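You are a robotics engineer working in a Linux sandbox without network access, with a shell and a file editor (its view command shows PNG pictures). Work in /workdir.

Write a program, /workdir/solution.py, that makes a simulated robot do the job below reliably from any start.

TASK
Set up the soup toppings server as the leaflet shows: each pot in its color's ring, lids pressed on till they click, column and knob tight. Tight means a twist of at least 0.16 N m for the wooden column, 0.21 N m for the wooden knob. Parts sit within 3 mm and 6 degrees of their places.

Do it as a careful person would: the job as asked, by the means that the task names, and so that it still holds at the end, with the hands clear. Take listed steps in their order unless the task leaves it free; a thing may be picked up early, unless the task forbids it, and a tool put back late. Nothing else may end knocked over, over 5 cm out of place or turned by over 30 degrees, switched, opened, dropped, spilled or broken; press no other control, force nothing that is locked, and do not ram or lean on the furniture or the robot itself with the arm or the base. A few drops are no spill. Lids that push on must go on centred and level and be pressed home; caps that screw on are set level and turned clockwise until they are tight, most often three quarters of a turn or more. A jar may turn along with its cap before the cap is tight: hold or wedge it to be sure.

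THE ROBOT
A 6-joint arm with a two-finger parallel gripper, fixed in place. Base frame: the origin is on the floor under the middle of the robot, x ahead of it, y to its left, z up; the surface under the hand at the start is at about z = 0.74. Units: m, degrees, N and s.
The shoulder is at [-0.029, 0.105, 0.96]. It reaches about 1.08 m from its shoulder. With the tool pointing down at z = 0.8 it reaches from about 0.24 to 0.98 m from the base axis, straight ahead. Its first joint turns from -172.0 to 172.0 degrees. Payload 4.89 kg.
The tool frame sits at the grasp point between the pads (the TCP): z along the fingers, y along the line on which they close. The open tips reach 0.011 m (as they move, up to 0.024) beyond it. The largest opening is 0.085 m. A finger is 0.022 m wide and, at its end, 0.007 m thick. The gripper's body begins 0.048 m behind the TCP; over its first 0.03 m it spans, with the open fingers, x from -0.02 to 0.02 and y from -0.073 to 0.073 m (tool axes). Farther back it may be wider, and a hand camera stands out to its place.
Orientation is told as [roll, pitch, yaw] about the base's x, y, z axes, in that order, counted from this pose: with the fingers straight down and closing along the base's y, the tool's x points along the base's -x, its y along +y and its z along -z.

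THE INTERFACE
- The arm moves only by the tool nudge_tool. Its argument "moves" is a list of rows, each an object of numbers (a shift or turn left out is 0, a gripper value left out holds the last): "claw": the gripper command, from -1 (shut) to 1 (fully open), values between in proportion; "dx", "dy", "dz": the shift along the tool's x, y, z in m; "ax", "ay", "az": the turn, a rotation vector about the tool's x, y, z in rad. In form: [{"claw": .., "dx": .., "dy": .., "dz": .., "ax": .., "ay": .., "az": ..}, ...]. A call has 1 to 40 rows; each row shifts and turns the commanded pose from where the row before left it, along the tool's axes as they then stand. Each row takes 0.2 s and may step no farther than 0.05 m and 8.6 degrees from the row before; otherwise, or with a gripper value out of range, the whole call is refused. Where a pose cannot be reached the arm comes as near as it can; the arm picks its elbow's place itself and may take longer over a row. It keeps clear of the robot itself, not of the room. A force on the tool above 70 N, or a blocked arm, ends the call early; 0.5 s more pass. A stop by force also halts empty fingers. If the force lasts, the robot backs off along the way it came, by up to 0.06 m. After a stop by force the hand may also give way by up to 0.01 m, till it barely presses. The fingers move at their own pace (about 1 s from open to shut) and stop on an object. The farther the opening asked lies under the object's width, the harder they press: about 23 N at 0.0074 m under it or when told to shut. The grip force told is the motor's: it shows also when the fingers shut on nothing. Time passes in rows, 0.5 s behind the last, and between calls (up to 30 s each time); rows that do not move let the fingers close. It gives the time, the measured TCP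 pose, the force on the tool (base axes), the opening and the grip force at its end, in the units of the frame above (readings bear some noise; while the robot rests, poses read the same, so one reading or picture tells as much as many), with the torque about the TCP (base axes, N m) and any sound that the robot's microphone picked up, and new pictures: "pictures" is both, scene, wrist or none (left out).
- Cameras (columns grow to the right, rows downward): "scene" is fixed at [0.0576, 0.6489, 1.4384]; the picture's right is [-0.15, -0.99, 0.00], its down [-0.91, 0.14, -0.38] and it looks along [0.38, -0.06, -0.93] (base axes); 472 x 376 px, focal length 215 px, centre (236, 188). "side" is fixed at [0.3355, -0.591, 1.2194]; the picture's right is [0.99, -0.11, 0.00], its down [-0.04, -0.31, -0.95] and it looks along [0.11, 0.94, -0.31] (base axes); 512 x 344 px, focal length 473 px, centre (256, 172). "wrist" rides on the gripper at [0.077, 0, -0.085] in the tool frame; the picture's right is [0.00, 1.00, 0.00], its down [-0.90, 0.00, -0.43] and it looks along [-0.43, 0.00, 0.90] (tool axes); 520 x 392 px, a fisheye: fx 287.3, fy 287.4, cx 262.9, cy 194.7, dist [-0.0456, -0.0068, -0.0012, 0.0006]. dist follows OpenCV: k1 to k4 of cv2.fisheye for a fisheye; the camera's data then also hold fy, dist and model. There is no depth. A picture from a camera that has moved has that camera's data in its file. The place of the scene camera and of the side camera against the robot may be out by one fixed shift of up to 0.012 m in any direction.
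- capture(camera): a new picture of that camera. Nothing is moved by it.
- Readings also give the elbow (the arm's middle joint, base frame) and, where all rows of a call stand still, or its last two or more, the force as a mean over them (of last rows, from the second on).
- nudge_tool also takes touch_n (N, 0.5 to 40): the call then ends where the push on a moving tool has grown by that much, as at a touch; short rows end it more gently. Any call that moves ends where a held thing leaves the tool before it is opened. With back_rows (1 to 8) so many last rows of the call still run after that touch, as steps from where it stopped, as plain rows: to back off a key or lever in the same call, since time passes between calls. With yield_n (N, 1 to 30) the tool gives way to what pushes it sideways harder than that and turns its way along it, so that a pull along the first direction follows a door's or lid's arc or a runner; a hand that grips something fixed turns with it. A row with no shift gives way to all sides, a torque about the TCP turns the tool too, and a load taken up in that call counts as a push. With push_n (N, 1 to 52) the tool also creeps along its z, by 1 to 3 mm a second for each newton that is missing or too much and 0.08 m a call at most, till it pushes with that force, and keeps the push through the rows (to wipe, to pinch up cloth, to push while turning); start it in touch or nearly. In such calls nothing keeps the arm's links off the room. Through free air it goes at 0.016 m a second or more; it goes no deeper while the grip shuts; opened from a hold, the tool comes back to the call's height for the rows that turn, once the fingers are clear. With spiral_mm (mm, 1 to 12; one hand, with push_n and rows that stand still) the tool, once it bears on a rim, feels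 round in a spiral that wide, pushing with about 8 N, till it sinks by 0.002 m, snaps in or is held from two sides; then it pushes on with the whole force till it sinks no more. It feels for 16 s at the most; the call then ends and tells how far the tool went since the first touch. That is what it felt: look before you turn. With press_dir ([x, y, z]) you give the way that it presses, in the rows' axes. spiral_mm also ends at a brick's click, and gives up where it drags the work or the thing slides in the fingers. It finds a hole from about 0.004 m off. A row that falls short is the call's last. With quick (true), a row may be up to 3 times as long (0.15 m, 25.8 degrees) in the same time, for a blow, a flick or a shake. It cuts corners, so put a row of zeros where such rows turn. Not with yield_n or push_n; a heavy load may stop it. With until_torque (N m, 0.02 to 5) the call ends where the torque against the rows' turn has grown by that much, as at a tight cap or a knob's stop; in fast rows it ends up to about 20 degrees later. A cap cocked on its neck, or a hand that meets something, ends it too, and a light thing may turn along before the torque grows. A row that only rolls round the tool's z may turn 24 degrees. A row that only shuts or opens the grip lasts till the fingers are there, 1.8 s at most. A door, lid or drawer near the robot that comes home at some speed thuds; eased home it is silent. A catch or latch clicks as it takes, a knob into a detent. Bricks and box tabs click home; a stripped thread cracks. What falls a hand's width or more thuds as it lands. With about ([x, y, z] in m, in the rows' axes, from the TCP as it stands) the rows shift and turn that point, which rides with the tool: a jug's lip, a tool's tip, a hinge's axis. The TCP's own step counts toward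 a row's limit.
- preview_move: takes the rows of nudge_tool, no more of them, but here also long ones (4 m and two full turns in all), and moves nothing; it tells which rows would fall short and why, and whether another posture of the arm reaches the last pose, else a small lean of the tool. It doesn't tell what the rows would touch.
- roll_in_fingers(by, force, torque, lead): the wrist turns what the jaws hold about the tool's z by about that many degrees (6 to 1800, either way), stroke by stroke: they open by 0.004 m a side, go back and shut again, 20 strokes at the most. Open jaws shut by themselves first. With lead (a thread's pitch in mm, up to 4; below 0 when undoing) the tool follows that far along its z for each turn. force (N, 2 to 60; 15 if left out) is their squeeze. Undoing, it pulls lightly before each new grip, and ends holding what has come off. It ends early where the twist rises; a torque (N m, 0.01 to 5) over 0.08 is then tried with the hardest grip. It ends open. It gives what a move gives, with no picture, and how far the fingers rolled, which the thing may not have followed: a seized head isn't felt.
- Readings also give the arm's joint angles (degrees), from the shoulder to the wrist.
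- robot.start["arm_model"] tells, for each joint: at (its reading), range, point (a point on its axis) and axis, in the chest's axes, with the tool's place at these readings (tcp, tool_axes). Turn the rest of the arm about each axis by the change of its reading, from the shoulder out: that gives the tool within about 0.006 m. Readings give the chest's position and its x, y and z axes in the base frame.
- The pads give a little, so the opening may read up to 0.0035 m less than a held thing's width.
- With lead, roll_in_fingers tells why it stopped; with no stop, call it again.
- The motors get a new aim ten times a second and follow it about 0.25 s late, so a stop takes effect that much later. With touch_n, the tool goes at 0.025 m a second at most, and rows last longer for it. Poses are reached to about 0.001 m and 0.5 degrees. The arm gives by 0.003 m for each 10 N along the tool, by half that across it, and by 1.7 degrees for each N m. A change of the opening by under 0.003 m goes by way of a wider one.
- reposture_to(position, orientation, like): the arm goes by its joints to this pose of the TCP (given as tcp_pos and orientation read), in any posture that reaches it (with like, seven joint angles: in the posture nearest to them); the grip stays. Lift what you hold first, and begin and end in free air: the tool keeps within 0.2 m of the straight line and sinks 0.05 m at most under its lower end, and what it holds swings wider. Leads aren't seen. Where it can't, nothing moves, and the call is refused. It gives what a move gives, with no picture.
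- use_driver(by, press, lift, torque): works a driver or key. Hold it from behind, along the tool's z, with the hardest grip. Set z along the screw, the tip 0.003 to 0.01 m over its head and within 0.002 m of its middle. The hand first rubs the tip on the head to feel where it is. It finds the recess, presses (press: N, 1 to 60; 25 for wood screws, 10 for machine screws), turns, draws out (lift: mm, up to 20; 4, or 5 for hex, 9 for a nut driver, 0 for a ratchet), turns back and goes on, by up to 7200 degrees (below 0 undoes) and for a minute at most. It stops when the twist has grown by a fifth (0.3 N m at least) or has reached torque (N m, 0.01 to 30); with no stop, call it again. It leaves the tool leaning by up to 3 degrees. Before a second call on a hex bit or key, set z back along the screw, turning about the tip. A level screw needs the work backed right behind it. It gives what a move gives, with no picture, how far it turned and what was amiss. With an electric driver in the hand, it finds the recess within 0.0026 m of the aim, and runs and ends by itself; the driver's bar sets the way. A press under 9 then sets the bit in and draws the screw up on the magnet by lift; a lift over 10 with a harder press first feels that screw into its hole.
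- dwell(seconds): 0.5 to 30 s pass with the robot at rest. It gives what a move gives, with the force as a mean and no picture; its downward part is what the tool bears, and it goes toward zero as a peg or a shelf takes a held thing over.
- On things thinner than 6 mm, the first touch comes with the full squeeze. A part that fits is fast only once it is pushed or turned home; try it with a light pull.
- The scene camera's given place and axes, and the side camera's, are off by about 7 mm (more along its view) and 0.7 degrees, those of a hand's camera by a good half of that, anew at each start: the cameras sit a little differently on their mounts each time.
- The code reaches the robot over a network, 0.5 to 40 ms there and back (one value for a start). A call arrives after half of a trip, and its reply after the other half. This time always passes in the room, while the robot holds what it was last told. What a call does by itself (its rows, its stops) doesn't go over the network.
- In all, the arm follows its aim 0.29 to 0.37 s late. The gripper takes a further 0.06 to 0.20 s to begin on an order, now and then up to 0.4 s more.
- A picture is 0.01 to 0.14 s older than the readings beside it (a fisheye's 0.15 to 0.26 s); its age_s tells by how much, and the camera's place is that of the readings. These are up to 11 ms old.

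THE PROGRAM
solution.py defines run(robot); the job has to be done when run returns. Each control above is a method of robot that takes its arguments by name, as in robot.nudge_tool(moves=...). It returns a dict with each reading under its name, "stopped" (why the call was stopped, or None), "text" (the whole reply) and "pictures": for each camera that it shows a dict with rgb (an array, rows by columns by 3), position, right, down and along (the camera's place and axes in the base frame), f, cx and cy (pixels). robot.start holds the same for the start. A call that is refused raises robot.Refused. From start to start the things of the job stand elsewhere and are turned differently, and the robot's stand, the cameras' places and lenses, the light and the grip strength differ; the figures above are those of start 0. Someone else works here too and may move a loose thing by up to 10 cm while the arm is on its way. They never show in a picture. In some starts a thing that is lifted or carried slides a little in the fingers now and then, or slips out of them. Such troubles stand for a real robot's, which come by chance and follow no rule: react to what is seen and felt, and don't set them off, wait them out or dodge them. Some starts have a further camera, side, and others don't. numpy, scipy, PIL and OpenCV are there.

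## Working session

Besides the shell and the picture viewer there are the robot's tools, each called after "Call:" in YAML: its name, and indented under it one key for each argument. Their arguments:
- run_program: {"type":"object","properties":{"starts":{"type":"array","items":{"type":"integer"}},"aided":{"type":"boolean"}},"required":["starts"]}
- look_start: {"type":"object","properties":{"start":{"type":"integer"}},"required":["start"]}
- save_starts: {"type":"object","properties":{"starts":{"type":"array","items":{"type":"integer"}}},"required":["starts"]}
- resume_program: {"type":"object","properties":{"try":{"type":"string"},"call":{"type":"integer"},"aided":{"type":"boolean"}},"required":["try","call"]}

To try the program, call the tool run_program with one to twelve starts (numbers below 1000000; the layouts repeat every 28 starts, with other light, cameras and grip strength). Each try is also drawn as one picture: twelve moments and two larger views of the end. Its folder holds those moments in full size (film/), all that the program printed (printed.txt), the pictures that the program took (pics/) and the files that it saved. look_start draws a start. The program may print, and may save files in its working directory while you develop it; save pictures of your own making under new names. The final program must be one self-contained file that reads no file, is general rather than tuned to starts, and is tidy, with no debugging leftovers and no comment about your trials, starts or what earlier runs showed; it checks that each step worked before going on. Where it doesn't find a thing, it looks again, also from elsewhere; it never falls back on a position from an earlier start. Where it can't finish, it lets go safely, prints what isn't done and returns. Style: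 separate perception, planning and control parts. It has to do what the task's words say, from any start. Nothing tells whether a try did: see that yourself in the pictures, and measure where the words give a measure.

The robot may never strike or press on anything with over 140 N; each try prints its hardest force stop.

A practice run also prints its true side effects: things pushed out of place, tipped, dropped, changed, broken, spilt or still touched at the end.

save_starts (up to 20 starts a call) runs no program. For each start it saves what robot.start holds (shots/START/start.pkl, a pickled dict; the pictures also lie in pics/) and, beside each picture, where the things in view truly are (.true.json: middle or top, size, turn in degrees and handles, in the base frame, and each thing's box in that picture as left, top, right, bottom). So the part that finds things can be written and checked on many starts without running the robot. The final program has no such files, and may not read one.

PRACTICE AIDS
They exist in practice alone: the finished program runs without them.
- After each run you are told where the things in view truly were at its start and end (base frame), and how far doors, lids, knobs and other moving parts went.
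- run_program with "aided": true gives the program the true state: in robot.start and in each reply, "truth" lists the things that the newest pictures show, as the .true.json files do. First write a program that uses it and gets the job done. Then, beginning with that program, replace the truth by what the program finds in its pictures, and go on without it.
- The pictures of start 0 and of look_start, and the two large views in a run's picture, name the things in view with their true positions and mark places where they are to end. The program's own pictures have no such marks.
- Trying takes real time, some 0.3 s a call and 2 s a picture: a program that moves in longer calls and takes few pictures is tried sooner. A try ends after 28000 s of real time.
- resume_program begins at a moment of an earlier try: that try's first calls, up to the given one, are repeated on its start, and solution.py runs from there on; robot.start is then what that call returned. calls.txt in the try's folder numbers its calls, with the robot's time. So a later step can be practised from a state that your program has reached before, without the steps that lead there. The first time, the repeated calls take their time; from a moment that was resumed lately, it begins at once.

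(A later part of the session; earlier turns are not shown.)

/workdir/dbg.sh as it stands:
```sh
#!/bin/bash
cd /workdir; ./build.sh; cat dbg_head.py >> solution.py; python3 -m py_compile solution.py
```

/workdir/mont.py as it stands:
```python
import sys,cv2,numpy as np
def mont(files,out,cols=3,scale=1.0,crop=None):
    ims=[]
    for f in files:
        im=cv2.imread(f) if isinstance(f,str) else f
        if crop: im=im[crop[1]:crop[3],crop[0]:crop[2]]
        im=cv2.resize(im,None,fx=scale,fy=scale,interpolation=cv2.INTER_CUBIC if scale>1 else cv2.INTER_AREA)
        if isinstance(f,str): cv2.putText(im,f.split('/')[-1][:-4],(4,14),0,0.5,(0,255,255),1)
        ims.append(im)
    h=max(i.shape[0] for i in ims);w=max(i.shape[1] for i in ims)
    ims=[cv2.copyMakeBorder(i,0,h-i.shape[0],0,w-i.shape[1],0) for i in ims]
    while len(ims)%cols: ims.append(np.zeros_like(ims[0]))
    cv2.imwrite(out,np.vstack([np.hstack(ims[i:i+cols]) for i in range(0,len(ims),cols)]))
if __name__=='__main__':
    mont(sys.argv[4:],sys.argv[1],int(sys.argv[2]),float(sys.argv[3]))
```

```bash
cd /workdir && cat src/h_planner.py; cat dev.py; ./dbg.sh
```

```text
# ======================================================================================
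# Planning: grips, view points and routes
# ======================================================================================

FULL_OPENING = 0.085
HAND_CAMERA = np.array([0.077, 0.0, -0.085])
CLEAR_SIGHT = unit([-0.30, 0.0, 0.95])      # the hand camera's line of sight that the fingers hide least
STANDOFF = 0.07                             # a grip is approached, and left, from this far along the tool
LIFT = 0.035                                # a part is first lifted straight up by this much
HOVER = 0.025                               # and is looked at this far over where it goes in
YAWS = np.arange(0, 360, 10)
TURNS = np.array([turn("z", yaw) for yaw in YAWS])


@dataclasses.dataclass
class Handling:
    """How a kind of part is held and set in its place."""
    width: float          # between the pads
    tips: float           # the fingertips' height over the part's foot
    entry: float          # how far over its seat the part meets its ring, rim, stud or socket
    thread: float = 0.0   # how far over its seat its thread stops it
    tight: float = 0.0    # the twist (N m) at which it is tight
    spare: tuple = (0.014, 0.007)   # by how much the fingers may be wider than the part on their way to it

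    @property
    def release(self):
        return self.width + 0.007


HANDLING = {
    "pot": Handling(0.050, 0.027, 0.010),
    "lid": Handling(0.0586, 0.0015, 0.0078),
    "column": Handling(0.024, 0.076, 0.010, thread=0.004, tight=0.16),
    "dish": Handling(0.005, 0.0105, 0.016, spare=(0.011,)),
    "knob": Handling(0.028, 0.025, 0.012, thread=0.007, tight=0.21),
    "spoon": Handling(0.009, 0.058, 0.028, spare=(0.023,)),
}


@dataclasses.dataclass
class Grip:
    tool: np.ndarray      # the tool's pose in the part's frame
    opening: float        # on the way to the part
    turn: np.ndarray      # how the part will be turned on its seat
    cost: float


def side_grip(kind, pitch=0.0):
    """The tool's pose in the part's frame with the pads on both sides of the part, leaning by pitch."""
    handling = HANDLING[kind]
    # A leaning pad meets the part near its lower corner; on a spoon it must stay clear of the bowl.
    off_middle = 0.0 if kind == "spoon" else 0.007 * np.clip(pitch / 15, -1, 1)
    height = handling.tips + (0.004 * abs(np.sin(np.radians(pitch))) if off_middle else 0.0)
    return tool_pose(height * UP, 0, pitch) @ shift(off_middle, 0, -fingertip_reach(handling.width))


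@functools.cache
def grips_of(kind):
    """All the tool poses in the part's frame that hold it, by style and yaw, and which of them may be used."""
    if kind == "dish":
        wall = shift(0, -0.038, HANDLING[kind].tips) @ POINTING_DOWN @ turn("x", -38)
        styles = [wall @ turn("z", flip) @ shift(z=-fingertip_reach(HANDLING[kind].width)) for flip in (0, 180)]
        return TURNS @ np.array(styles)[:, None], np.ones((2, len(YAWS)), bool)
    pitches = np.array([0, 8, -8, 16, -16, 24, -24, 32, -32, 40, -40, 50, -50])
    usable = (np.abs(pitches)[:, None] > 30) | (YAWS % 180 == 0) | (kind != "spoon")
    return TURNS @ np.array([side_grip(kind, pitch) for pitch in pitches])[:, None], usable


@functools.cache
def hand_spheres(opening):
    """Spheres (x, y, z, radius) in the tool frame that outline the hand."""
    half, tip = opening / 2, fingertip_reach(opening)
    finger = [(x, half + y, tip - z, 0.0) for x in (-0.011, -0.004, 0.004, 0.011)
              for y, z in ((0, 0), (0.007, 0), (0.014, 0.007), (0.014, 0.017), (0.015, 0.027), (0, 0.013), (0, 0.026))]
    knuckle = np.array([0, half + 0.0165, tip - 0.042, 0.0135])
    top = np.array([0, 0.0495 + 0.07 * opening, -0.065 - 0.3 * opening, 0.0135])
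    finger += list(np.linspace(knuckle, top, 6)) + [(0, 0.4 * half + 0.008, -0.048, 0.019), (0, 0.035, -0.08, 0.028)]
    body = [(0, 0, -0.075, 0.028), (0, 0, -0.115, 0.043), (0, 0, -0.155, 0.048), (0, 0, -0.2, 0.055),
            (0.082, 0, -0.098, 0.024), (0.055, 0, -0.117, 0.022), (-0.042, 0, -0.097, 0.02), (-0.042, 0, -0.115, 0.02)]
    return np.concatenate([finger, np.array(finger) * (1, -1, 1, 1), body])


def raised(poses, height):
    return shift(z=height) @ poses


class Planner:
    """Chooses tool poses and ways that the arm reaches and that keep clear of the scene."""

    MARGIN = 0.015
    OVER_LOOSE_THINGS = 0.045

    def __init__(self, kinematics, scene):
        self.kinematics, self.scene = kinematics, scene

    def clearance(self, poses, opening, part=None, hold=None, floor=0.0):
        """For each pose, how near the hand comes to anything but the part; with hold, the part is in the hand."""
        poses = np.asarray(poses)
        spheres = hand_spheres(round(opening, 3))
        if hold is not None:
            spheres = np.r_[spheres, np.c_[apply(hold, part.shape.hull), np.zeros(len(part.shape.hull))]]
        points = spheres[:, :3] @ poses[:, :3, :3].transpose(0, 2, 1) + poses[:, None, :3, 3]
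        radii = spheres[:, 3]
        height = (points[..., 2] - radii - np.where(radii > 0, BOARD, 0)).min(axis=1) - self.scene.table - floor
        # The table's height is known well, so the fingertips may come much nearer to it.
        gap = height if floor else height * 10
        gap = np.minimum(gap, (self.scene.leaflet_distance(points) - radii).min(axis=1))
        wrist = self.kinematics.wrist(poses)
        forearm = [wrist[2] + length * unit((self.kinematics.origin - wrist[2]) * (1, 1, 0)) for length in (0.08, 0.16)]
        gap = np.minimum(gap, self.scene.leaflet_distance(np.stack([*wrist, *forearm], axis=1)).min(axis=1) - 0.06)
        for shape, where in self.scene.solids(part):
            near = np.linalg.norm(poses[:, :3, 3] - place_of(where), axis=1) < 0.2 + shape.radius + shape.height
            distances = shape.distance(apply(inverse(where), points[near])) - radii
            gap[near] = np.minimum(gap[near], distances.min(axis=1, initial=np.inf))
        return gap

    def is_free(self, pose, opening):
        return self.kinematics.reaches(pose) and self.clearance([pose], opening, floor=0.03)[0] > self.MARGIN

    def _costs(self, tools, usable, part, openings, rise):
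        """The cost of each tool pose at the part, with the way along the tool and straight up by rise."""
        tools, costs = tools.reshape(-1, 4, 4), np.full(usable.size, np.inf)
        ways = np.array([tools @ shift(z=-back) for back in (0, 0.012, 0.03, STANDOFF)])
        lifts = np.array([raised(tools, height) for height in (0, rise / 2, rise)])
        chosen = usable.ravel() & self.kinematics.reaches(np.r_[ways, lifts]).all(axis=0)
        if chosen.any():
            gaps = [self.clearance(poses[:, chosen].reshape(-1, 4, 4), opening, part).reshape(len(poses), -1)
                    for poses, opening in zip((ways, lifts), openings)]
            gap = np.concatenate(gaps).min(axis=0)
            lean = np.degrees(np.arccos(np.clip(-tools[chosen, 2, 2], -1, 1)))
            costs[chosen] = np.where(gap > 0.001, 8 * np.clip(1 - gap / 0.011, 0, 1) ** 2 + (lean / 20) ** 2, np.inf)
        return costs.reshape(usable.shape)

    def choose_grip(self, part, seat, present, shunned=(), on_server=True):
        """The best grip that takes the part from where it is to the seat; None if there is none.

        shunned are the places where a fingertip has met something.
        """
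        handling = HANDLING[part.kind]
        tools, usable = grips_of(part.kind)
        to_screw = on_server and handling.tight > 0
        if to_screw:
            tools, usable = tools[:1], usable[:1]
        picks, places = part.pose @ tools, seat @ tools
        options = np.array([self._costs(picks, usable, part, (handling.width + spare, handling.width), LIFT) + 1.5 * i
                            for i, spare in enumerate(handling.spare)])
        pick = options.min(axis=0) + np.abs(self.kinematics.roll(picks) - self.kinematics.roll(present)) / 300
        if part.kind != "dish":
            pick += 12 * np.abs(picks[..., 2, 1])
        for direction in shunned:
            pick += 20 * (np.abs(picks[..., :3, 1] @ direction) > 0.85)
        place = self._costs(places, np.ones_like(usable), part, (handling.release, handling.width),
                            handling.entry + HOVER)
        if to_screw:
            place += (self.kinematics.roll(places) + self.kinematics.roll_limit) / 100
        turned = YAWS[None, :] - YAWS[:, None]
        total = pick[:, :, None] + place[:, None, :]
        total += np.abs(self.kinematics.roll(picks)[:, :, None] - self.kinematics.roll(places)[:, None, :]) / 300
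        if on_server and part.kind == "pot":
            total += 2.5 * (turned != 0)
        if on_server and part.kind == "spoon":
            total += 10 * (turned % 180 != 0)
        style, i, j = np.unravel_index(np.argmin(total), total.shape)
        if not np.isfinite(total[style, i, j]):
            return None
        opening = handling.width + handling.spare[np.argmin(options[:, style, i])]
        return Grip(tools[style, i], opening, turn("z", turned[i, j]), float(total[style, i, j]))

    def roll_room(self, part, tool, angle):
        """By how much of the angle the hand can roll round the part from this pose, with its fingers open."""
        steps = np.linspace(0, angle, int(abs(angle) / 5) + 2)
        poses = np.array([tool @ turn("z", step) for step in steps])
        fine = np.abs(self.kinematics.roll(tool) + steps) <= self.kinematics.roll_limit
        fine &= self.clearance(poses, HANDLING[part.kind].release, part) > 0.002
        return float(steps[max(np.cumprod(fine).sum() - 1, 0)])

    def choose_stroke(self, part, angle):
        """An upright tool pose on the part from which the hand rolls by as much of the angle as it can."""
        tools = frame(place_of(part.pose)) @ TURNS @ side_grip(part.kind)
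        tools = tools[self.kinematics.reaches(tools)]
        rooms = np.abs([self.roll_room(part, tool, angle) for tool in tools])
        gaps = self.clearance(tools, HANDLING[part.kind].release, part)
        return tools[np.argmax(rooms + 500 * np.minimum(gaps, 0.01))]

    def choose_clearing(self, part):
        """A free, level place within easy reach, where a part can be set down to be taken anew."""
        def room(pose):
            return min(flat_distance(place_of(pose), place_of(where)) - shape.radius
                       for shape, where in self.scene.solids(part))

        def merit(pose):
            return min(room(pose), 0.12) - 0.3 * abs(flat_distance(place_of(pose), self.kinematics.origin) - 0.58)

        return max((pose for pose in self.scene.clearings if room(pose) > 0.04), key=merit, default=None)

    def viewpoint(self, point, yaw, distance, opening, pitch=0.0, roll=0.0):
        """A free tool pose from which the camera sees the point, as much like the wish as can be; or None."""
        changes = itertools.product((0, -15, 15, -30, 30, -50, 50), (0, -15, 15, -30), (0, 0.04, 0.08, 0.14))
        for aside, lean, farther in sorted(changes, key=lambda c: abs(c[0]) / 15 + abs(c[1]) / 10 + c[2] / 0.03):
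            tool = tool_pose((0, 0, 0), yaw + aside, pitch + lean, roll)
            tool = moved(tool, point - apply(tool, HAND_CAMERA + (distance + farther) * CLEAR_SIGHT))
            if self.is_free(tool, opening):
                return tool
        return None

    def beside(self, tool, opening, present):
        """A free pose for a second look at what lies under the tool; or None."""
        poses = [tool @ shift(x, y, -back) for x, y in ((0, 0.07), (0, -0.07), (-0.05, 0), (0.06, 0))
                 for back in (0.04, 0.08)]
        poses[:4] = sorted(poses[:4], key=lambda pose: round(flat_distance(place_of(pose), place_of(present)), 1))
        return next((pose for pose in poses if self.is_free(pose, opening)), None)

    def route(self, start, goal, opening, part=None, hold=None):
        """The corners of a clear way from start to goal, no higher than it must be; None if there is none."""
        kinematics = self.kinematics

        def least(a, b, floor=0.0):
            poses = kinematics.line(a, b, 0.012, 8.0)
            if (kinematics.spare(poses[1:-1]) < 0.004).any():
                return -np.inf
            return self.clearance(poses, opening, part, hold, floor).min()

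        ends = np.minimum(self.clearance([start, goal], opening, part, hold), self.MARGIN) - 0.002
        if flat_distance(place_of(start), place_of(goal)) < 0.1 and least(start, goal) >= ends.min():
            return [goal]
        if least(start, goal, self.OVER_LOOSE_THINGS) >= 2 * self.MARGIN:
            return [goal]
        for height in max(start[2, 3], goal[2, 3]) + np.arange(0, 0.36, 0.02):
            first, last = (kinematics.drawn_in(raised(pose, height - pose[2, 3])) for pose in (start, goal))
            if least(start, first) < ends[0] or least(last, goal) < ends[1]:
                continue
            line = kinematics.line(first, last, 0.012, 8.0)
            for corners in ([first, last], [first, kinematics.drawn_in(line[len(line) // 2], 0.12), last]):
                if all(least(a, b, self.OVER_LOOSE_THINGS) >= self.MARGIN for a, b in zip(corners, corners[1:])):
                    return corners + [goal]
        return None
from sol import *
import pickle, json, glob
from mont import mont
R0=np.diag([-1.,1,-1])
def toolpose(r): return frame(r['tcp_pos'],Rotation.from_euler('xyz',r['orientation'],degrees=True).as_matrix()@R0)
def mkview(r,mount=None): return View(r['pictures']['wrist'],toolpose(r),r['gripper_width'],mount)
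def overlay(view,items,scale=3,size=None,others=(),centre=None):
    im=cv2.resize(view.rgb[:,:,::-1],None,fx=scale,fy=scale,interpolation=cv2.INTER_CUBIC)
    allp=[]
    for body,pose in items:
        p,_=visible_edges(body,pose,view,others,0.002)
        uv=(view.project(p)+0.5)*scale-0.5; allp.append(uv)
        for u in uv: cv2.circle(im,(int(u[0]*16),int(u[1]*16)),10,(255,255,0),-1,cv2.LINE_AA,4)
    if size:
        allp=np.concatenate(allp)
        c=(allp.min(0)+allp.max(0))/2 if len(allp) else (view.project(place_of(items[0][1]))*scale)
        if centre is not None: c=view.project(np.array(centre,float))*scale
        M=np.float32([[1,0,int(size/2-c[0])],[0,1,int(size/2-c[1])]])
        im=cv2.warpAffine(im,M,(size,size))
    return im
def fit_dims(make,x0,views,sig,blurs=(2,1.5,1,0.7,0.7),**kw):
    """make(x)->(body,pose). dims through numeric derivative of unfiltered edge points"""
    x=np.array(x0,float);sig=np.array(sig,float)
    for blur in blurs:
        N=np.diag(1/sig**2);data=[]
        body,pose=make(x)
        for v in views:
            p,t=visible_edges(body,pose,v,(),0.0015)
            if len(p)<4: continue
            pr=EdgeProbe(v,p,t,np.ceil(2.5*blur+1),kw.get('contrast',10))
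            def allpts(b,po):
                return np.concatenate([apply(po@l,s.edges(apply(inverse(po@l),v.eye),0.0015)[0]) for s,l in b if s.rims or s.sides])
            from scipy.spatial import cKDTree
            J=[]
            for i in range(len(x)):
                y=x.copy();y[i]+=1e-3;q=allpts(*make(y));_,j=cKDTree(q).query(p)
                J.append(np.clip(np.sum((q[j]-p)*pr.gain,1)/1e-3,-10,10))
            data.append((pr,np.array(J).T))
        ch=np.zeros(len(x))
        for _ in range(15):
            A=N.copy();b=-(x-x0)/sig**2
            for pr,J in data:
                t,w=pr.pull(J@ch,blur);A+=(J.T*w)@J/2;b+=(J.T*w)@t/2
            ch=np.linalg.solve(A,b)
        x=x+ch
    return x,np.sqrt(np.diag(np.linalg.inv(A)))
def truth(s):
    th={}
    for c in ['scene','side','wrist']:
        for t in json.load(open(f'shots/{s%28}/pics/000_{c}.true.json'))['things']: th[(t['name'],tuple(t['centre']))]=t
    return list(th.values())
SURV=[1,2,3,4,5,6,7,8,9,10,11,12,15,16,19,21]
def survey(s,mount=None):
    log=pickle.load(open(glob.glob(f'runs/01[12]_start{s}/log.pkl')[0],'rb'))
    return [mkview(d,mount) for n,k,d in log if d.get('pictures')]
def tpose(t):
    return shift(*t['centre'])@turn('z',t['yaw'])
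def tserver(s):
    t=[t for t in truth(s) if 'server' in t['name']][0]
    return shift(*t['centre'][:2],.762)@turn('z',t['yaw'])
def mstr(m): return f"{np.round(m[:3,3]*1000,1)} {np.round(np.degrees(Rotation.from_matrix(m[:3,:3]).as_rotvec()),2)}"
np.set_printoptions(suppress=True,linewidth=200,precision=4)
def unpack(x):
    if isinstance(x,list): return [unpack(y) for y in x]
    if isinstance(x,tuple) and x and isinstance(x[0],str):
        if x[0]=='view':
            v=View.__new__(View);v.__dict__.update(x[2]);v.rgb=cv2.imdecode(x[1],1);v.image=cv2.GaussianBlur(v.rgb.astype(np.float32),(0,0),0.6);return v
        if x[0]=='part': return Part(**{k:unpack(v) for k,v in x[1].items()})
        if x[0]=='scene': return Scene(x[1],x[2],unpack(x[3]),[(HOLDER,p) for p in x[4]],x[5])
    return x
def load(pattern):
    return unpack(pickle.load(open(sorted(glob.glob(pattern))[0],'rb')))
```

Call:
run_program:
  starts: [0,3]

```text
start 0: the program ran to its end; ended at 754 s after 376 calls; force stops 0; side effects: none; picture: runs/014_start0/film.png
truly, at the start (base frame, m): marble server middle [0.419, 0.557, 0.765], turned 41.0 degrees; cheese pot middle [0.172, 0.669, 0.772], turned 142.0 degrees; chives pot middle [0.105, 0.827, 0.77], turned 116.0 degrees; bacon pot middle [0.272, 0.447, 0.764], turned 160.0 degrees; croutons pot middle [0.012, 0.594, 0.764], turned 95.0 degrees; carrot pot middle [0.237, 0.988, 0.764], turned 36.0 degrees; onion pot middle [0.079, 0.538, 0.764], turned -89.0 degrees; topping spoon middle [0.219, 0.863, 0.806], turned -45.0 degrees; topping spoon middle [0.279, 0.803, 0.806], turned -45.0 degrees; topping spoon middle [0.339, 0.743, 0.806], turned -45.0 degrees; cracker dish middle [0.652, 0.441, 0.759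], turned 150.0 degrees; pot lid middle [0.378, 0.265, 0.746], turned 154.0 degrees; pot lid middle [0.352, 0.376, 0.746], turned -63.0 degrees; pot lid middle [0.561, 0.219, 0.754], turned -119.0 degrees; pot lid middle [0.522, 0.356, 0.754], turned 50.0 degrees; pot lid middle [0.792, 0.363, 0.751], turned 43.0 degrees
truly, at the end (base frame, m): marble server middle [0.419, 0.557, 0.765], turned 41.0 degrees; cheese pot middle [0.476, 0.604, 0.786], turned 39.0 degrees; chives pot middle [0.406, 0.629, 0.786], turned 44.0 degrees; bacon pot middle [0.35, 0.58, 0.786], turned 42.0 degrees; croutons pot middle [0.364, 0.509, 0.786], turned 42.0 degrees; carrot pot middle [0.433, 0.486, 0.786], turned 46.0 degrees; onion pot middle [0.488, 0.533, 0.786], turned 41.0 degrees; topping spoon middle [0.219, 0.863, 0.806], turned -45.0 degrees; topping spoon middle [0.279, 0.803, 0.806], turned -45.0 degrees; topping spoon middle [0.339, 0.743, 0.806], turned -45.0 degrees; cracker dish middle [0.652, 0.441, 0.759], turned 150.0 degrees; pot lid middle [0.378, 0.265, 0.746], turned 154.0 degrees; pot lid middle [0.352, 0.376, 0.746], turned -63.0 degrees; pot lid middle [0.476, 0.604, 0.808], turned -106.0 degrees; pot lid middle [0.522, 0.356, 0.754], turned 50.0 degrees; pot lid middle [0.792, 0.363, 0.751], turned 43.0 degrees
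#168 The green pot is not where it was; looking for it.
#307 The lid slipped out of the fingers; looking for it.
#375 Stopped: the lid is not to be seen. Not done: the lids on the pots, the column, the dish, the knob, the spoons in their sockets.
calls 376 pics 114 cpu 142 wall 1908

start 3: the program ran to its end; ended at 541 s after 271 calls; force stops 0; side effects: none; picture: runs/014_start3/film.png
truly, at the start (base frame, m): marble server middle [0.396, 0.366, 0.765], turned -144.0 degrees; cheese pot middle [0.242, 0.61, 0.772], turned 116.0 degrees; chives pot middle [0.425, 0.915, 0.764], turned -5.0 degrees; bacon pot middle [0.194, 0.887, 0.764], turned -125.0 degrees; croutons pot middle [0.104, 0.772, 0.764], turned -126.0 degrees; carrot pot middle [0.454, 0.578, 0.764], turned -55.0 degrees; onion pot middle [0.229, 0.453, 0.764], turned -164.0 degrees; topping spoon middle [0.29, 0.792, 0.806], turned -45.0 degrees; topping spoon middle [0.35, 0.732, 0.806], turned -45.0 degrees; topping spoon middle [0.41, 0.672, 0.806], turned -45.0 degrees; cracker dish middle [0.588, 0.532, 0.751], turned -56.0 degrees; pot lid middle [0.561, 0.27, 0.754], turned -91.0 degrees; pot lid middle [0.468, 0.13, 0.746], turned -90.0 degrees; pot lid middle [0.785, 0.188, 0.754], turned -116.0 degrees; pot lid middle [0.755, 0.379, 0.753], turned -111.0 degrees; pot lid middle [0.703, 0.092, 0.754], turned 147.0 degrees
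truly, at the end (base frame, m): marble server middle [0.396, 0.366, 0.765], turned -145.0 degrees; cheese pot middle [0.242, 0.61, 0.772], turned 116.0 degrees; chives pot middle [0.425, 0.915, 0.764], turned -5.0 degrees; bacon pot middle [0.462, 0.337, 0.786], turned -143.0 degrees; croutons pot middle [0.457, 0.408, 0.786], turned -142.0 degrees; carrot pot middle [0.454, 0.578, 0.764], turned -55.0 degrees; onion pot middle [0.229, 0.453, 0.764], turned -164.0 degrees; topping spoon middle [0.29, 0.792, 0.806], turned -45.0 degrees; topping spoon middle [0.35, 0.732, 0.806], turned -45.0 degrees; topping spoon middle [0.41, 0.672, 0.806], turned -45.0 degrees; cracker dish middle [0.588, 0.532, 0.751], turned -56.0 degrees; pot lid middle [0.561, 0.27, 0.754], turned -91.0 degrees; pot lid middle [0.468, 0.13, 0.746], turned -90.0 degrees; pot lid middle [0.785, 0.188, 0.754], turned -116.0 degrees; pot lid middle [0.755, 0.379, 0.753], turned -111.0 degrees; pot lid middle [0.703, 0.092, 0.754], turned 147.0 degrees
#138 The red pot does not sit right; taking it again.
#162 The red pot does not sit right; taking it again.
#185 The red pot does not sit right; taking it again.
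#218 The red pot does not sit right; taking it again.
#270 Stopped: the red pot has left its ring. Not done: the pots in their rings, the lids on the pots, the column, the dish, the knob, the spoons in their sockets.
calls 271 pics 73 cpu 99 wall 1348
```

```bash
cd /workdir; grep '>>' runs/014_start0/trace.txt | cut -c1-220; ls runs/014_start0 | head -80 | tr '\n' ' '
```

```text
   >> DETECT pot 6 ['[0.172 0.67  0.746] t0 m0.58', '[0.272 0.447 0.74 ] t0 m0.57', '[0.11  0.823 0.748] t18 m0.57', '[0.011 0.595 0.74 ] t0 m0.57', '[0.079 0.538 0.74 ] t0 m0.56', '[0.238 0.989 0.74 ] t0 m0.52']
   >> DETECT lid 6 ['[0.378 0.265 0.74 ] t0 m0.78', '[0.696 0.248 0.747] t0 m0.78', '[0.561 0.219 0.746] t0 m0.75', '[0.352 0.376 0.74 ] t0 m0.74', '[0.522 0.356 0.746] t0 m0.72', '[0.793 0.363 0.743] t0 m0.52']
   >> DETECT dish 1 ['[0.652 0.442 0.748] t0 m0.46']
   >> DETECT column 1 ['[0.7   0.347 0.747] t0 m0.62']
   >> DETECT spoon 3 ['[0.279 0.803 0.748] t0 m0.54', '[0.219 0.864 0.749] t0 m0.47']
   >> DETECT knob 1 ['[0.826 0.241 0.74 ] t0 m0.56']
   >> DETECT spoon 1 []
   >> Done: finding the parts.
   >> GRIP red pot cost 0.2 pitch 0 open 0.064 turn 0
   >> EXAMINE red pot [0.2721 0.4466 0.74  ] [0.1 0.3 0. ] t0 m0.63
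   >> GRIP red pot cost 0.5 pitch 0 open 0.064 turn 0
   >> HOLD red pot [0.2 0.6 1.1] 0.1 m0.58
   >> SERVER [0.3 0.1 0. ] -0.05 0.62
   >> SEATED red pot [ 0.   0.4 -0.9] 1.2 0.65
   >> LABEL red pot -2.5 7.1 3
   >> GRIP yellow pot cost 0.4 pitch 0 open 0.064 turn 0
   >> EXAMINE yellow pot [0.1722 0.6698 0.7465] [ 0.1 -0.9  1.5] t0 m0.72
   >> GRIP yellow pot cost 0.4 pitch 0 open 0.064 turn 0
   >> HOLD yellow pot [-0.4  0.5  0.8] 0.2 m0.60
   >> SERVER [ 0.1  0.1 -0. ] -0.01 0.65
   >> SEATED yellow pot [-1.   1.4 -1.4] 5.7 0.53
   >> SEATED yellow pot [ 0.4 -0.8 -0.7] 0.5 0.61
   >> LABEL yellow pot -1.7 8.7 4
   >> GRIP blue pot cost 0.7 pitch 0 open 0.064 turn 0
   >> EXAMINE blue pot [0.0115 0.5948 0.74  ] [ 0.3 -0.5  0. ] t0 m0.70
   >> GRIP blue pot cost 0.1 pitch 0 open 0.064 turn 0
   >> HOLD blue pot [-0.2  0.3  0.6] 0.5 m0.57
   >> SERVER [-0.7  0.2  0. ] 0.12 0.58
   >> SEATED blue pot [-1.1 -0.  -1.1] 2.0 0.62
   >> LABEL blue pot 2.1 8.2 3
   >> GRIP purple pot cost 0.8 pitch 0 open 0.064 turn 0
   >> EXAMINE purple pot [0.079  0.5379 0.74  ] [-0.1  0.1  0. ] t0 m0.55
   >> GRIP purple pot cost 0.8 pitch 0 open 0.064 turn 0
   >> HOLD purple pot [0.2 0.3 0.4] 0.8 m0.50
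   >> SERVER [-0.  -0.1  0. ] 0.06 0.69
   >> SEATED purple pot [0.8 0.5 0. ] 0.5 0.6
   >> LABEL purple pot -1.9 6.9 3
   >> GRIP green pot cost 1.3 pitch 8 open 0.064 turn 0
   >> EXAMINE green pot [0.1104 0.8226 0.7476] NONE
   >> The green pot is not where it was; looking for it.
   >> DETECT pot 1 ['[0.039 0.829 0.74 ] t0 m0.60']
   >> GRIP green pot cost 0.4 pitch 0 open 0.064 turn 0
   >> EXAMINE green pot [0.0392 0.8288 0.74  ] [ 0.  -0.7  0. ] t0 m0.68
   >> GRIP green pot cost 0.3 pitch 0 open 0.064 turn 0
   >> HOLD green pot [0.3 0.3 0.7] 0.4 m0.59
   >> SERVER [-0.3  0.3  0. ] -0.04 0.64
   >> SEATED green pot [-0.1  0.3 -0.8] 0.8 0.63
   >> LABEL green pot -4.8 7.3 3
   >> SEATED green pot [-1.2  0.2 -0.5] 2.0 0.65
   >> LABEL green pot 2.2 6.6 3
   >> GRIP orange pot cost 7.7 pitch 32 open 0.064 turn -70
   >> EXAMINE orange pot [0.2379 0.9892 0.74  ] [-0.5 -1.2  0. ] t0 m0.80
   >> GRIP orange pot cost 7.5 pitch 32 open 0.064 turn 0
   >> HOLD orange pot [-1.9 -0.2  2.1] 0.8 m0.65
   >> SERVER [0.1 0.3 0. ] -0.02 0.53
   >> SEATED orange pot [-0.3 -0.8 -1.1] 0.6 0.72
   >> LABEL orange pot 5.6 27.3 1
   >> SEATED orange pot [ 0.9  1.2 -0.7] 0.7 0.64
   >> LABEL orange pot -6.4 6.3 3
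   >> SEATED orange pot [ 0.5  0.5 -1.3] 0.1 0.63
   >> LABEL orange pot 1.1 6.5 3
   >> Done: the pots in their rings.
   >> GRIP lid cost 2.7 pitch 0 open 0.073 turn -30
   >> EXAMINE lid [0.5608 0.219  0.7465] [-0.4 -0.4  1.5] t0 m0.62
   >> GRIP lid cost 2.7 pitch 0 open 0.073 turn -30
   >> HOLD lid [-2.4 -0.3  2. ] 2.3 m0.57
   >> SERVER [ 0.  -0.1  0. ] 0.05 0.62
   >> The lid slipped out of the fingers; looking for it.
   >> DETECT lid 1 []
   >> DETECT lid 1 []
   >> DETECT lid 1 []
   >> DETECT lid 1 []
   >> Stopped: the lid is not to be seen. Not done: the lids on the pots, the column, the dish, the knob, the spoons in their sockets.
calls.txt d0035_detect_pot.pkl d0055_detect_spoon.pkl d0059_examine.pkl d0068_hold.pkl d0080_seated.pkl d0088_examine.pkl d0096_hold.pkl d0108_seated.pkl d0110_seated.pkl d0118_examine.pkl d0126_hold.pkl d0135_seated.pkl d0143_examine.pkl d0151_hold.pkl d0160_seated.pkl d0168_examine.pkl d0176_detect_pot.pkl d0180_examine.pkl d0188_hold.pkl d0196_seated.pkl d0208_seated.pkl d0217_examine.pkl d0226_hold.pkl d0258_seated.pkl d0267_seated.pkl d0279_seated.pkl d0287_examine.pkl d0295_hold.pkl d0315_detect_lid.pkl d0335_detect_lid.pkl d0355_detect_lid.pkl d0375_detect_lid.pkl film film.png pics printed.txt solution.py trace.txt 
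```

View /workdir/runs/014_start0/film.png

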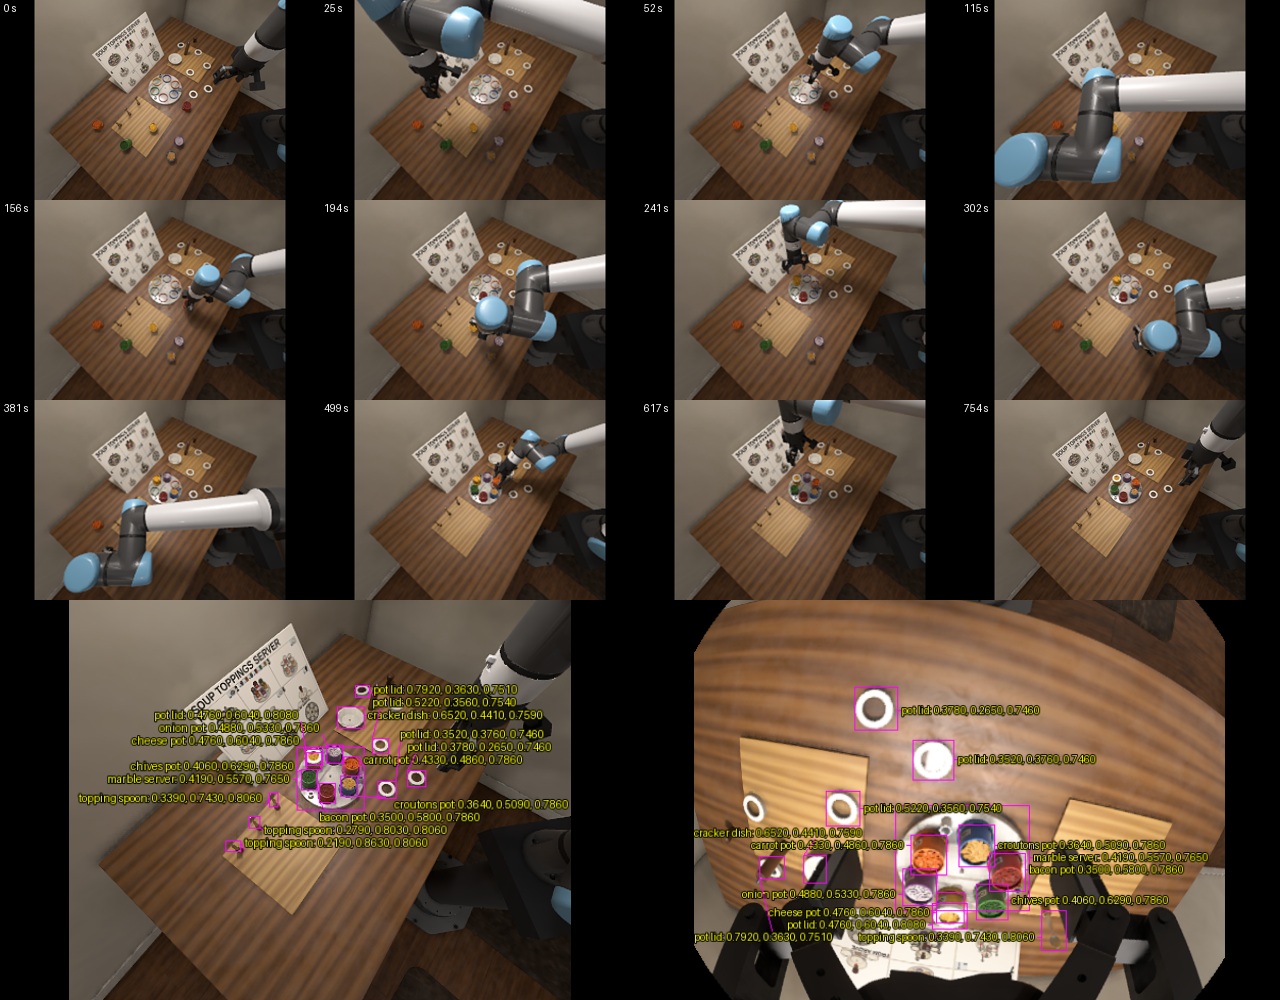

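```bash
cd /workdir && sed -n '/^#56 /,/^#84 /p;/^#226 /,/^#258 /p;/^#287 /,/^#309 /p' runs/014_start0/trace.txt | cut -c1-260 | sed 's/install>//;s/set_pots>//'
```

```text
#56 t138.5 inspect>look_from>travel>move r4  [0.199, 0.4496, 0.898] [0.1, 0.2, 89.9] F[-0.5, 0.4, 0.4] T[-0.03, -0.01, -0.04] w0.0644   
#57 t139.4 take>inspect>look_from>view r1  [0.1989, 0.4496, 0.8981] [0.1, 0.2, 90.0] F[-0.24, 0.03, 0.19] T[0.01, -0.03, -0.03] w0.0644 PIC  
#58 t140.9 inspect>look_from>travel>move r4  [0.2728, 0.4467, 0.8575] [0.1, -0.3, 89.9] F[-0.2, -0.4, -0.1] T[0.0, 0.0, -0.03] w0.0644   
#59 t141.7 take>inspect>look_from>view r1  [0.2727, 0.4468, 0.8576] [0.0, -0.3, 90.0] F[0.47, 0.08, -0.11] T[-0.01, 0.02, -0.01] w0.0644 PIC  
   >> EXAMINE red pot [0.2721 0.4466 0.74  ] [0.1 0.3 0. ] t0 m0.63
   >> GRIP red pot cost 0.5 pitch 0 open 0.064 turn 0
#60 t147.5 take>grasp>travel>move r4  [0.2726, 0.4464, 0.8576] [0.0, 0.2, 68.1] F[0.7, 0.1, -1.1] T[0.01, 0.01, -0.03] w0.0644   
#61 t150.9 pick_up>take>grasp>move r14 {'touch_n': 3} [0.2739, 0.4451, 0.7923] [0.1, -0.2, 68.1] F[0.1, -0.3, 0.1] T[0.01, 0.0, 0.01] w0.0644   
#62 t152.0 take>grasp>settle>move r2 {'touch_n': 4} [0.2718, 0.4478, 0.7872] [0.1, -0.2, 68.1] F[-0.4, -0.4, 0.1] T[-0.01, -0.03, -0.01] w0.0644   
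#63 t152.8 take>grasp>settle>slide r1 {'touch_n': 4} [0.2718, 0.4477, 0.7872] [0.1, -0.2, 68.1] F[-0.1, 1.1, 0.0] T[0.01, -0.01, 0.0] w0.0644   
#64 t154.7 pick_up>take>grasp>set_opening r1  [0.2713, 0.4478, 0.7874] [0.1, -0.2, 68.5] F[-0.02, -0.06, 0.07] T[0.0, -0.03, 0.0] w0.0498   
#65 t156.2 pick_up>take>lift>move r4  [0.2714, 0.4453, 0.8222] [0.1, -0.2, 68.5] F[0.4, -0.1, -0.5] T[0.06, 0.01, -0.02] w0.0498   
#66 t160.5 hover>look_from>travel>move r18  [0.3513, 0.5829, 0.8655] [-0.2, 0.0, -49.2] F[0.5, -0.2, -0.2] T[0.0, -0.02, 0.02] w0.0498   
#67 t161.5 hover>look_from>travel>move r2  [0.3492, 0.5799, 0.8446] [0.2, -0.4, -49.2] F[0.1, 0.5, -0.1] T[0.0, -0.01, 0.0] w0.0498   
#68 t162.4 set_in>hover>look_from>view r1  [0.3492, 0.5799, 0.8445] [0.1, -0.4, -49.2] F[-0.28, -0.07, -0.43] T[-0.02, -0.01, 0.0] w0.0498 PIC  
   >> HOLD red pot [0.2 0.6 1.1] 0.1 m0.58
   >> SERVER [0.3 0.1 0. ] -0.05 0.62
#69 t164.9 insert>aim_at>settle>move r4 {'touch_n': 5} [0.3509, 0.5795, 0.8232] [0.1, 0.3, -49.2] F[-0.8, 0.4, -1.2] T[0.02, -0.02, 0.03] w0.0498   
#70 t165.7 insert>aim_at>settle>slide r1 {'touch_n': 5} [0.3512, 0.5806, 0.8228] [0.1, 0.3, -49.2] F[0.4, 0.0, -0.1] T[-0.01, 0.0, -0.04] w0.0498   
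#71 t166.6 insert>aim_at>settle>slide r1 {'touch_n': 5} [0.3502, 0.5806, 0.8236] [0.1, 0.3, -49.2] F[-0.4, 0.2, -1.6] T[0.02, -0.01, 0.01] w0.0498   
#72 t167.4 insert>aim_at>settle>slide r1 {'touch_n': 5} [0.3502, 0.5806, 0.8236] [0.1, 0.3, -49.2] F[0.2, 0.6, -0.3] T[0.0, -0.01, 0.0] w0.0498   
#73 t168.3 insert>aim_at>settle>slide r1 {'touch_n': 5} [0.3499, 0.5795, 0.8235] [0.1, 0.3, -49.2] F[-0.1, -0.1, -0.5] T[-0.01, 0.01, -0.02] w0.0498   
#74 t169.1 insert>aim_at>settle>slide r1 {'touch_n': 5} [0.3499, 0.5795, 0.8235] [0.1, 0.3, -49.2] F[0.0, 0.1, -0.7] T[0.0, 0.01, -0.03] w0.0498   
#75 t169.9 insert>aim_at>settle>slide r1 {'touch_n': 5} [0.3499, 0.5796, 0.8235] [0.1, 0.3, -49.2] F[-0.4, -0.3, -0.8] T[-0.01, 0.01, 0.01] w0.0498   
#76 t171.2 set_in>insert>force r0 {'seconds': 0.8} [0.3499, 0.5796, 0.8235] [0.1, 0.3, -49.2] F[-0.01, 0.03, -0.43] T[0.01, -0.01, 0.03] w0.0498   
#77 t173.8 set_in>insert>sink>slide r9 {'touch_n': 3.0} [0.3508, 0.5795, 0.8095] [0.1, 0.3, -49.2] F[0.4, -0.2, -0.2] T[-0.03, 0.03, 0.03] w0.0498  stopped in row 9: touch 
#78 t174.8 set_in>let_go>set_opening r1  [0.3507, 0.5787, 0.8097] [0.1, 0.3, -49.2] F[0.01, 0.12, 0.27] T[0.01, 0.03, 0.0] w0.0568   
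#79 t176.5 set_in>let_go>withdraw>move r5  [0.3494, 0.5796, 0.8804] [0.1, 0.3, -49.2] F[0.3, -0.1, 0.5] T[-0.01, -0.01, 0.0] w0.0568   
#80 t177.3 check_seated>view r1  [0.3494, 0.5796, 0.8803] [0.1, 0.3, -49.2] F[0.15, -0.16, -0.13] T[0.0, 0.0, 0.0] w0.0568 PIC  
   >> SEATED red pot [ 0.   0.4 -0.9] 1.2 0.65
#81 t182.9 look_at>look_from>travel>move r24  [0.3519, 0.5807, 0.8936] [0.0, -10.3, 130.7] F[-0.1, 0.4, 0.6] T[-0.04, -0.03, 0.02] w0.0847   
#82 t183.8 face_label>look_at>look_from>view r1  [0.3519, 0.5807, 0.8937] [0.0, -10.3, 130.6] F[0.18, -0.02, 0.1] T[0.02, 0.03, 0.03] w0.0847 PIC  
#83 t186.3 look_at>look_from>travel>move r9  [0.3522, 0.5812, 0.8927] [0.1, -9.8, -169.0] F[0.0, 0.2, 0.4] T[0.03, 0.02, -0.03] w0.0847   
#84 t187.1 face_label>look_at>look_from>view r1  [0.3522, 0.5812, 0.8927] [0.1, -9.8, -169.1] F[0.2, 0.14, 0.0] T[0.04, 0.02, 0.02] w0.0847 PIC  
#226 t476.0 set_in>hover>look_from>view r1  [0.4363, 0.4825, 0.8485] [-0.2, -32.0, 110.8] F[-0.18, 0.27, -0.64] T[0.0, -0.01, -0.01] w0.0497 PIC  
   >> HOLD orange pot [-1.9 -0.2  2.1] 0.8 m0.65
   >> SERVER [0.1 0.3 0. ] -0.02 0.53
#227 t478.7 insert>aim_at>settle>move r4 {'touch_n': 5} [0.4345, 0.4749, 0.8284] [0.7, -31.5, 110.3] F[0.5, -0.4, -0.6] T[0.02, 0.0, -0.01] w0.0497   
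#228 t479.7 insert>aim_at>settle>slide r2 {'touch_n': 5} [0.4348, 0.4767, 0.8283] [0.7, -31.5, 110.3] F[1.0, 0.0, -0.7] T[0.05, 0.0, 0.0] w0.0497   
#229 t480.7 insert>aim_at>settle>slide r1 {'touch_n': 5} [0.436, 0.4774, 0.828] [0.7, -31.5, 110.3] F[0.1, -0.3, -0.4] T[-0.02, -0.01, -0.02] w0.0497   
#230 t481.6 insert>aim_at>settle>slide r1 {'touch_n': 5} [0.436, 0.4774, 0.828] [0.7, -31.5, 110.3] F[-0.5, 0.1, 0.3] T[-0.02, 0.01, 0.02] w0.0497   
#231 t482.4 insert>aim_at>settle>slide r1 {'touch_n': 5} [0.4351, 0.4787, 0.8268] [0.7, -31.5, 110.3] F[-0.9, 1.0, -1.3] T[0.01, 0.01, -0.04] w0.0497   
#232 t484.1 insert>aim_at>settle>slide r1 {'touch_n': 5} [0.4352, 0.4788, 0.8284] [0.7, -31.5, 110.3] F[-0.3, -0.5, -0.1] T[0.01, 0.0, -0.01] w0.0497   
#233 t485.0 insert>aim_at>settle>slide r1 {'touch_n': 5} [0.4354, 0.4777, 0.8279] [0.7, -31.5, 110.3] F[0.0, 1.2, 0.3] T[0.0, -0.01, -0.01] w0.0497   
#234 t486.3 set_in>insert>force r0 {'seconds': 0.8} [0.4354, 0.4777, 0.8279] [0.7, -31.5, 110.3] F[0.08, 0.08, -0.64] T[0.0, 0.0, 0.02] w0.0497   
#235 t487.7 set_in>insert>sink>slide r9 {'touch_n': 3.0} [0.4355, 0.4788, 0.8232] [0.7, -31.6, 110.3] F[-0.5, 1.3, 0.4] T[0.06, 0.02, 0.02] w0.0497  stopped in row 5: touch 
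#236 t488.8 insert>aim_at>settle>move r2 {'touch_n': 5} [0.4372, 0.4764, 0.8276] [0.5, -30.9, 110.9] F[-0.3, -0.7, -1.6] T[0.0, 0.0, 0.01] w0.0497   
#237 t489.6 insert>aim_at>settle>slide r1 {'touch_n': 5} [0.4374, 0.4786, 0.8285] [0.4, -30.9, 110.9] F[1.3, -0.1, -0.5] T[-0.02, 0.0, 0.0] w0.0497   
#238 t490.4 insert>aim_at>settle>slide r1 {'touch_n': 5} [0.4364, 0.4787, 0.8284] [0.4, -30.9, 110.9] F[-0.1, -0.1, -0.6] T[0.01, 0.08, 0.0] w0.0497   
#239 t491.7 set_in>insert>force r0 {'seconds': 0.8} [0.4364, 0.4787, 0.8284] [0.4, -30.9, 110.9] F[0.16, 0.19, -0.85] T[0.03, -0.02, 0.03] w0.0497   
#240 t493.1 set_in>insert>sink>slide r9 {'touch_n': 3.0} [0.4362, 0.4787, 0.8238] [0.4, -30.9, 110.9] F[-0.6, 0.4, 0.3] T[0.04, 0.0, 0.0] w0.0497  stopped in row 4: touch 
#241 t494.1 insert>aim_at>settle>move r2 {'touch_n': 5} [0.435, 0.4776, 0.8279] [0.6, -31.4, 110.8] F[0.6, 0.5, -0.5] T[0.0, 0.02, 0.0] w0.0497   
#242 t495.0 insert>aim_at>settle>slide r1 {'touch_n': 5} [0.434, 0.4791, 0.8278] [0.6, -31.3, 110.8] F[1.4, -0.4, -0.3] T[-0.02, 0.0, 0.06] w0.0497   
#243 t495.8 insert>aim_at>settle>slide r1 {'touch_n': 5} [0.435, 0.4777, 0.8276] [0.6, -31.3, 110.8] F[0.3, -0.2, -0.7] T[0.04, -0.03, 0.01] w0.0497   
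#244 t496.7 insert>aim_at>settle>slide r1 {'touch_n': 5} [0.435, 0.4777, 0.8276] [0.6, -31.3, 110.8] F[-0.5, -0.7, -1.2] T[0.01, 0.0, 0.01] w0.0497   
#245 t497.5 insert>aim_at>settle>slide r1 {'touch_n': 5} [0.435, 0.4777, 0.8276] [0.6, -31.3, 110.8] F[-0.1, -1.1, -0.5] T[0.0, -0.04, 0.02] w0.0497   
#246 t498.4 insert>aim_at>settle>slide r1 {'touch_n': 5} [0.435, 0.4777, 0.8276] [0.6, -31.3, 110.8] F[-0.1, 0.6, -1.5] T[-0.01, 0.02, 0.04] w0.0497   
#247 t499.2 insert>aim_at>settle>slide r1 {'touch_n': 5} [0.435, 0.4777, 0.8276] [0.6, -31.3, 110.8] F[0.0, 1.2, -0.8] T[0.0, 0.02, -0.01] w0.0497   
#248 t500.5 set_in>insert>force r0 {'seconds': 0.8} [0.435, 0.4777, 0.8276] [0.6, -31.3, 110.8] F[-0.11, 0.2, -0.67] T[0.03, -0.04, 0.01] w0.0497   
#249 t502.4 set_in>insert>sink>slide r9 {'touch_n': 3.0} [0.4356, 0.4797, 0.8192] [0.7, -31.6, 110.8] F[-0.4, 0.8, -0.5] T[-0.01, 0.0, 0.01] w0.0497  stopped in row 7: touch 
#250 t503.7 set_in>insert>force r0 {'seconds': 0.8} [0.4356, 0.4797, 0.8194] [0.7, -31.5, 110.8] F[0.17, 0.09, -0.69] T[-0.02, 0.06, -0.04] w0.0497   
#251 t504.6 set_in>insert>slide r1  [0.4353, 0.4793, 0.8193] [0.6, -31.7, 110.8] F[-0.4, 2.9, 0.3] T[0.11, 0.02, 0.0] w0.0497   
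#252 t505.8 set_in>insert>sink>slide r4 {'touch_n': 3.0} [0.4348, 0.4783, 0.8165] [0.7, -31.8, 110.8] F[-0.2, 2.4, -1.9] T[0.14, 0.0, 0.01] w0.0492  stopped in row 4: touch 
#253 t507.1 set_in>insert>force r0 {'seconds': 0.8} [0.435, 0.478, 0.8169] [0.7, -31.8, 110.7] F[-1.09, 3.35, -1.31] T[0.17, 0.05, -0.01] w0.0492   
#254 t507.9 set_in>insert>slide r1  [0.4349, 0.4782, 0.8172] [0.7, -31.6, 110.8] F[-1.1, 0.7, -0.9] T[0.03, 0.0, -0.03] w0.0492   
#255 t509.3 set_in>insert>sink>slide r3 {'touch_n': 3.0} [0.4354, 0.4794, 0.814] [0.7, -31.5, 110.8] F[-0.2, -0.7, -1.1] T[-0.02, -0.04, 0.02] w0.0492  stopped in row 3: touch 
#256 t510.4 set_in>let_go>set_opening r1  [0.435, 0.4786, 0.814] [0.6, -31.5, 110.8] F[0.17, 0.28, -0.17] T[0.02, 0.02, 0.04] w0.0577   
#257 t512.0 set_in>let_go>withdraw>move r5  [0.4486, 0.4461, 0.8753] [0.6, -31.5, 110.8] F[-0.5, 0.1, 0.4] T[0.0, 0.0, -0.01] w0.0577   
#258 t512.9 check_seated>view r1  [0.4485, 0.4462, 0.8751] [0.6, -31.5, 110.8] F[0.05, -0.09, -0.36] T[0.0, -0.04, -0.01] w0.0577 PIC  
#287 t573.7 take>inspect>look_from>view r1  [0.5609, 0.2193, 0.8335] [0.2, -0.1, 150.2] F[-0.31, -0.03, -0.12] T[0.05, -0.01, 0.0] w0.0728 PIC  
   >> EXAMINE lid [0.5608 0.219  0.7465] [-0.4 -0.4  1.5] t0 m0.62
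   >> GRIP lid cost 2.7 pitch 0 open 0.073 turn -30
#288 t577.0 take>grasp>travel>move r2  [0.5604, 0.2174, 0.8388] [0.2, 0.0, 150.2] F[0.8, 1.4, 0.3] T[0.03, -0.02, -0.02] w0.0728   
#289 t580.7 pick_up>take>grasp>move r15 {'touch_n': 3} [0.5608, 0.2183, 0.7742] [0.2, -0.1, 149.7] F[0.3, -0.9, 0.0] T[-0.04, -0.01, 0.02] w0.0728   
#290 t581.7 take>grasp>settle>move r2 {'touch_n': 4} [0.5605, 0.2193, 0.7682] [-0.5, 0.2, 150.2] F[-1.1, 0.2, 0.1] T[0.01, -0.06, -0.01] w0.0728   
#291 t583.6 pick_up>take>grasp>set_opening r1  [0.5605, 0.2193, 0.7683] [-0.5, 0.2, 150.2] F[-0.16, 0.03, 0.26] T[-0.01, 0.01, -0.01] w0.059   
#292 t585.1 pick_up>take>lift>move r4  [0.56, 0.2185, 0.8028] [-0.5, 0.2, 150.2] F[-0.6, -1.5, 0.1] T[0.03, -0.01, 0.02] w0.059   
#293 t586.4 hover>look_from>travel>move r3  [0.5598, 0.2186, 0.8537] [-0.4, 0.2, 150.2] F[-0.4, 1.1, -0.1] T[0.0, 0.01, 0.01] w0.059   
#294 t589.8 hover>look_from>travel>move r13  [0.4765, 0.6043, 0.8581] [-0.1, 0.2, 160.7] F[-0.2, -0.5, -1.3] T[0.01, -0.01, 0.01] w0.059   
#295 t590.6 set_in>hover>look_from>view r1  [0.4766, 0.6041, 0.858] [-0.1, 0.2, 160.6] F[-0.24, -0.01, -0.12] T[-0.02, 0.01, -0.03] w0.059 PIC  
   >> HOLD lid [-2.4 -0.3  2. ] 2.3 m0.57
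   >> SERVER [ 0.  -0.1  0. ] 0.05 0.62
#296 t593.5 insert>aim_at>settle>move r4 {'touch_n': 5} [0.4755, 0.6047, 0.8343] [1.7, 1.5, 161.2] F[0.4, 0.6, 0.0] T[-0.03, -0.02, 0.01] w0.059   
#297 t594.4 insert>aim_at>settle>slide r1 {'touch_n': 5} [0.4764, 0.6034, 0.835] [1.7, 1.5, 161.2] F[0.9, 0.1, 0.0] T[0.02, 0.02, 0.0] w0.059   
#298 t595.2 insert>aim_at>settle>slide r1 {'touch_n': 5} [0.4767, 0.6043, 0.835] [1.7, 1.5, 161.2] F[0.0, -1.1, 0.1] T[-0.01, 0.0, 0.01] w0.059   
#299 t596.5 set_in>insert>force r0 {'seconds': 0.8} [0.4767, 0.6044, 0.8351] [1.7, 1.5, 161.2] F[0.23, 0.19, -0.17] T[0.0, 0.0, -0.02] w0.059   
#300 t598.4 set_in>insert>sink>slide r7 {'touch_n': 3.0} [0.4762, 0.6049, 0.8252] [1.7, 1.5, 161.1] F[-0.2, -0.3, 0.3] T[-0.01, -0.02, -0.03] w0.059  stopped in row 7: touch 
#301 t599.9 set_in>sink>slide r4 {'touch_n': 10.0} [0.4757, 0.6052, 0.8237] [1.6, 1.5, 161.2] F[-3.9, -2.6, 8.5] T[-0.08, 0.04, 0.02] w0.059   
#302 t601.4 set_in>let_go>set_opening r1  [0.4758, 0.6051, 0.8229] [1.7, 1.5, 161.1] F[-0.09, -0.13, 0.21] T[0.0, 0.04, -0.03] w0.0656   
#303 t603.0 set_in>let_go>withdraw>move r5  [0.475, 0.6063, 0.8884] [1.7, 1.6, 161.1] F[0.2, 0.3, 0.3] T[-0.02, 0.02, -0.01] w0.0656   
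#304 t607.1 set_in>press_lid>travel>move r17  [0.4767, 0.6055, 0.8664] [-0.2, 0.0, 40.8] F[0.4, -0.6, 0.3] T[0.0, 0.0, 0.0] w0.0397   
#305 t608.5 set_in>press_lid>settle>move r4  [0.4749, 0.6047, 0.8446] [0.4, -0.1, 40.5] F[0.0, 0.8, -0.2] T[0.01, 0.0, -0.03] w0.0397   
#306 t611.4 set_in>press_lid>slide r11 {'touch_n': 25} [0.4757, 0.6043, 0.8353] [0.4, -0.2, 40.5] F[-3.5, -4.5, 19.2] T[-0.13, 0.13, 0.0] w0.0416   snap
#307 t612.5 set_in>press_lid>withdraw>move r5  [0.475, 0.6047, 0.8496] [0.4, -0.1, 40.5] F[-0.2, -0.7, 1.1] T[-0.01, -0.01, -0.02] w0.0394  stopped in row 4: the held thing left the tool 
   >> The lid slipped out of the fingers; looking for it.
#308 t614.2 look_at>look_from>travel>move r5  [0.4567, 0.6031, 0.9577] [0.1, -0.1, 10.8] F[-0.1, 0.3, 0.1] T[0.0, -0.02, 0.02] w0.085   
#309 t615.0 search>look_at>look_from>view r1  [0.4567, 0.6031, 0.9576] [0.1, -0.1, 10.4] F[0.22, 0.13, -0.09] T[0.0, -0.04, 0.01] w0.085 PIC  
```

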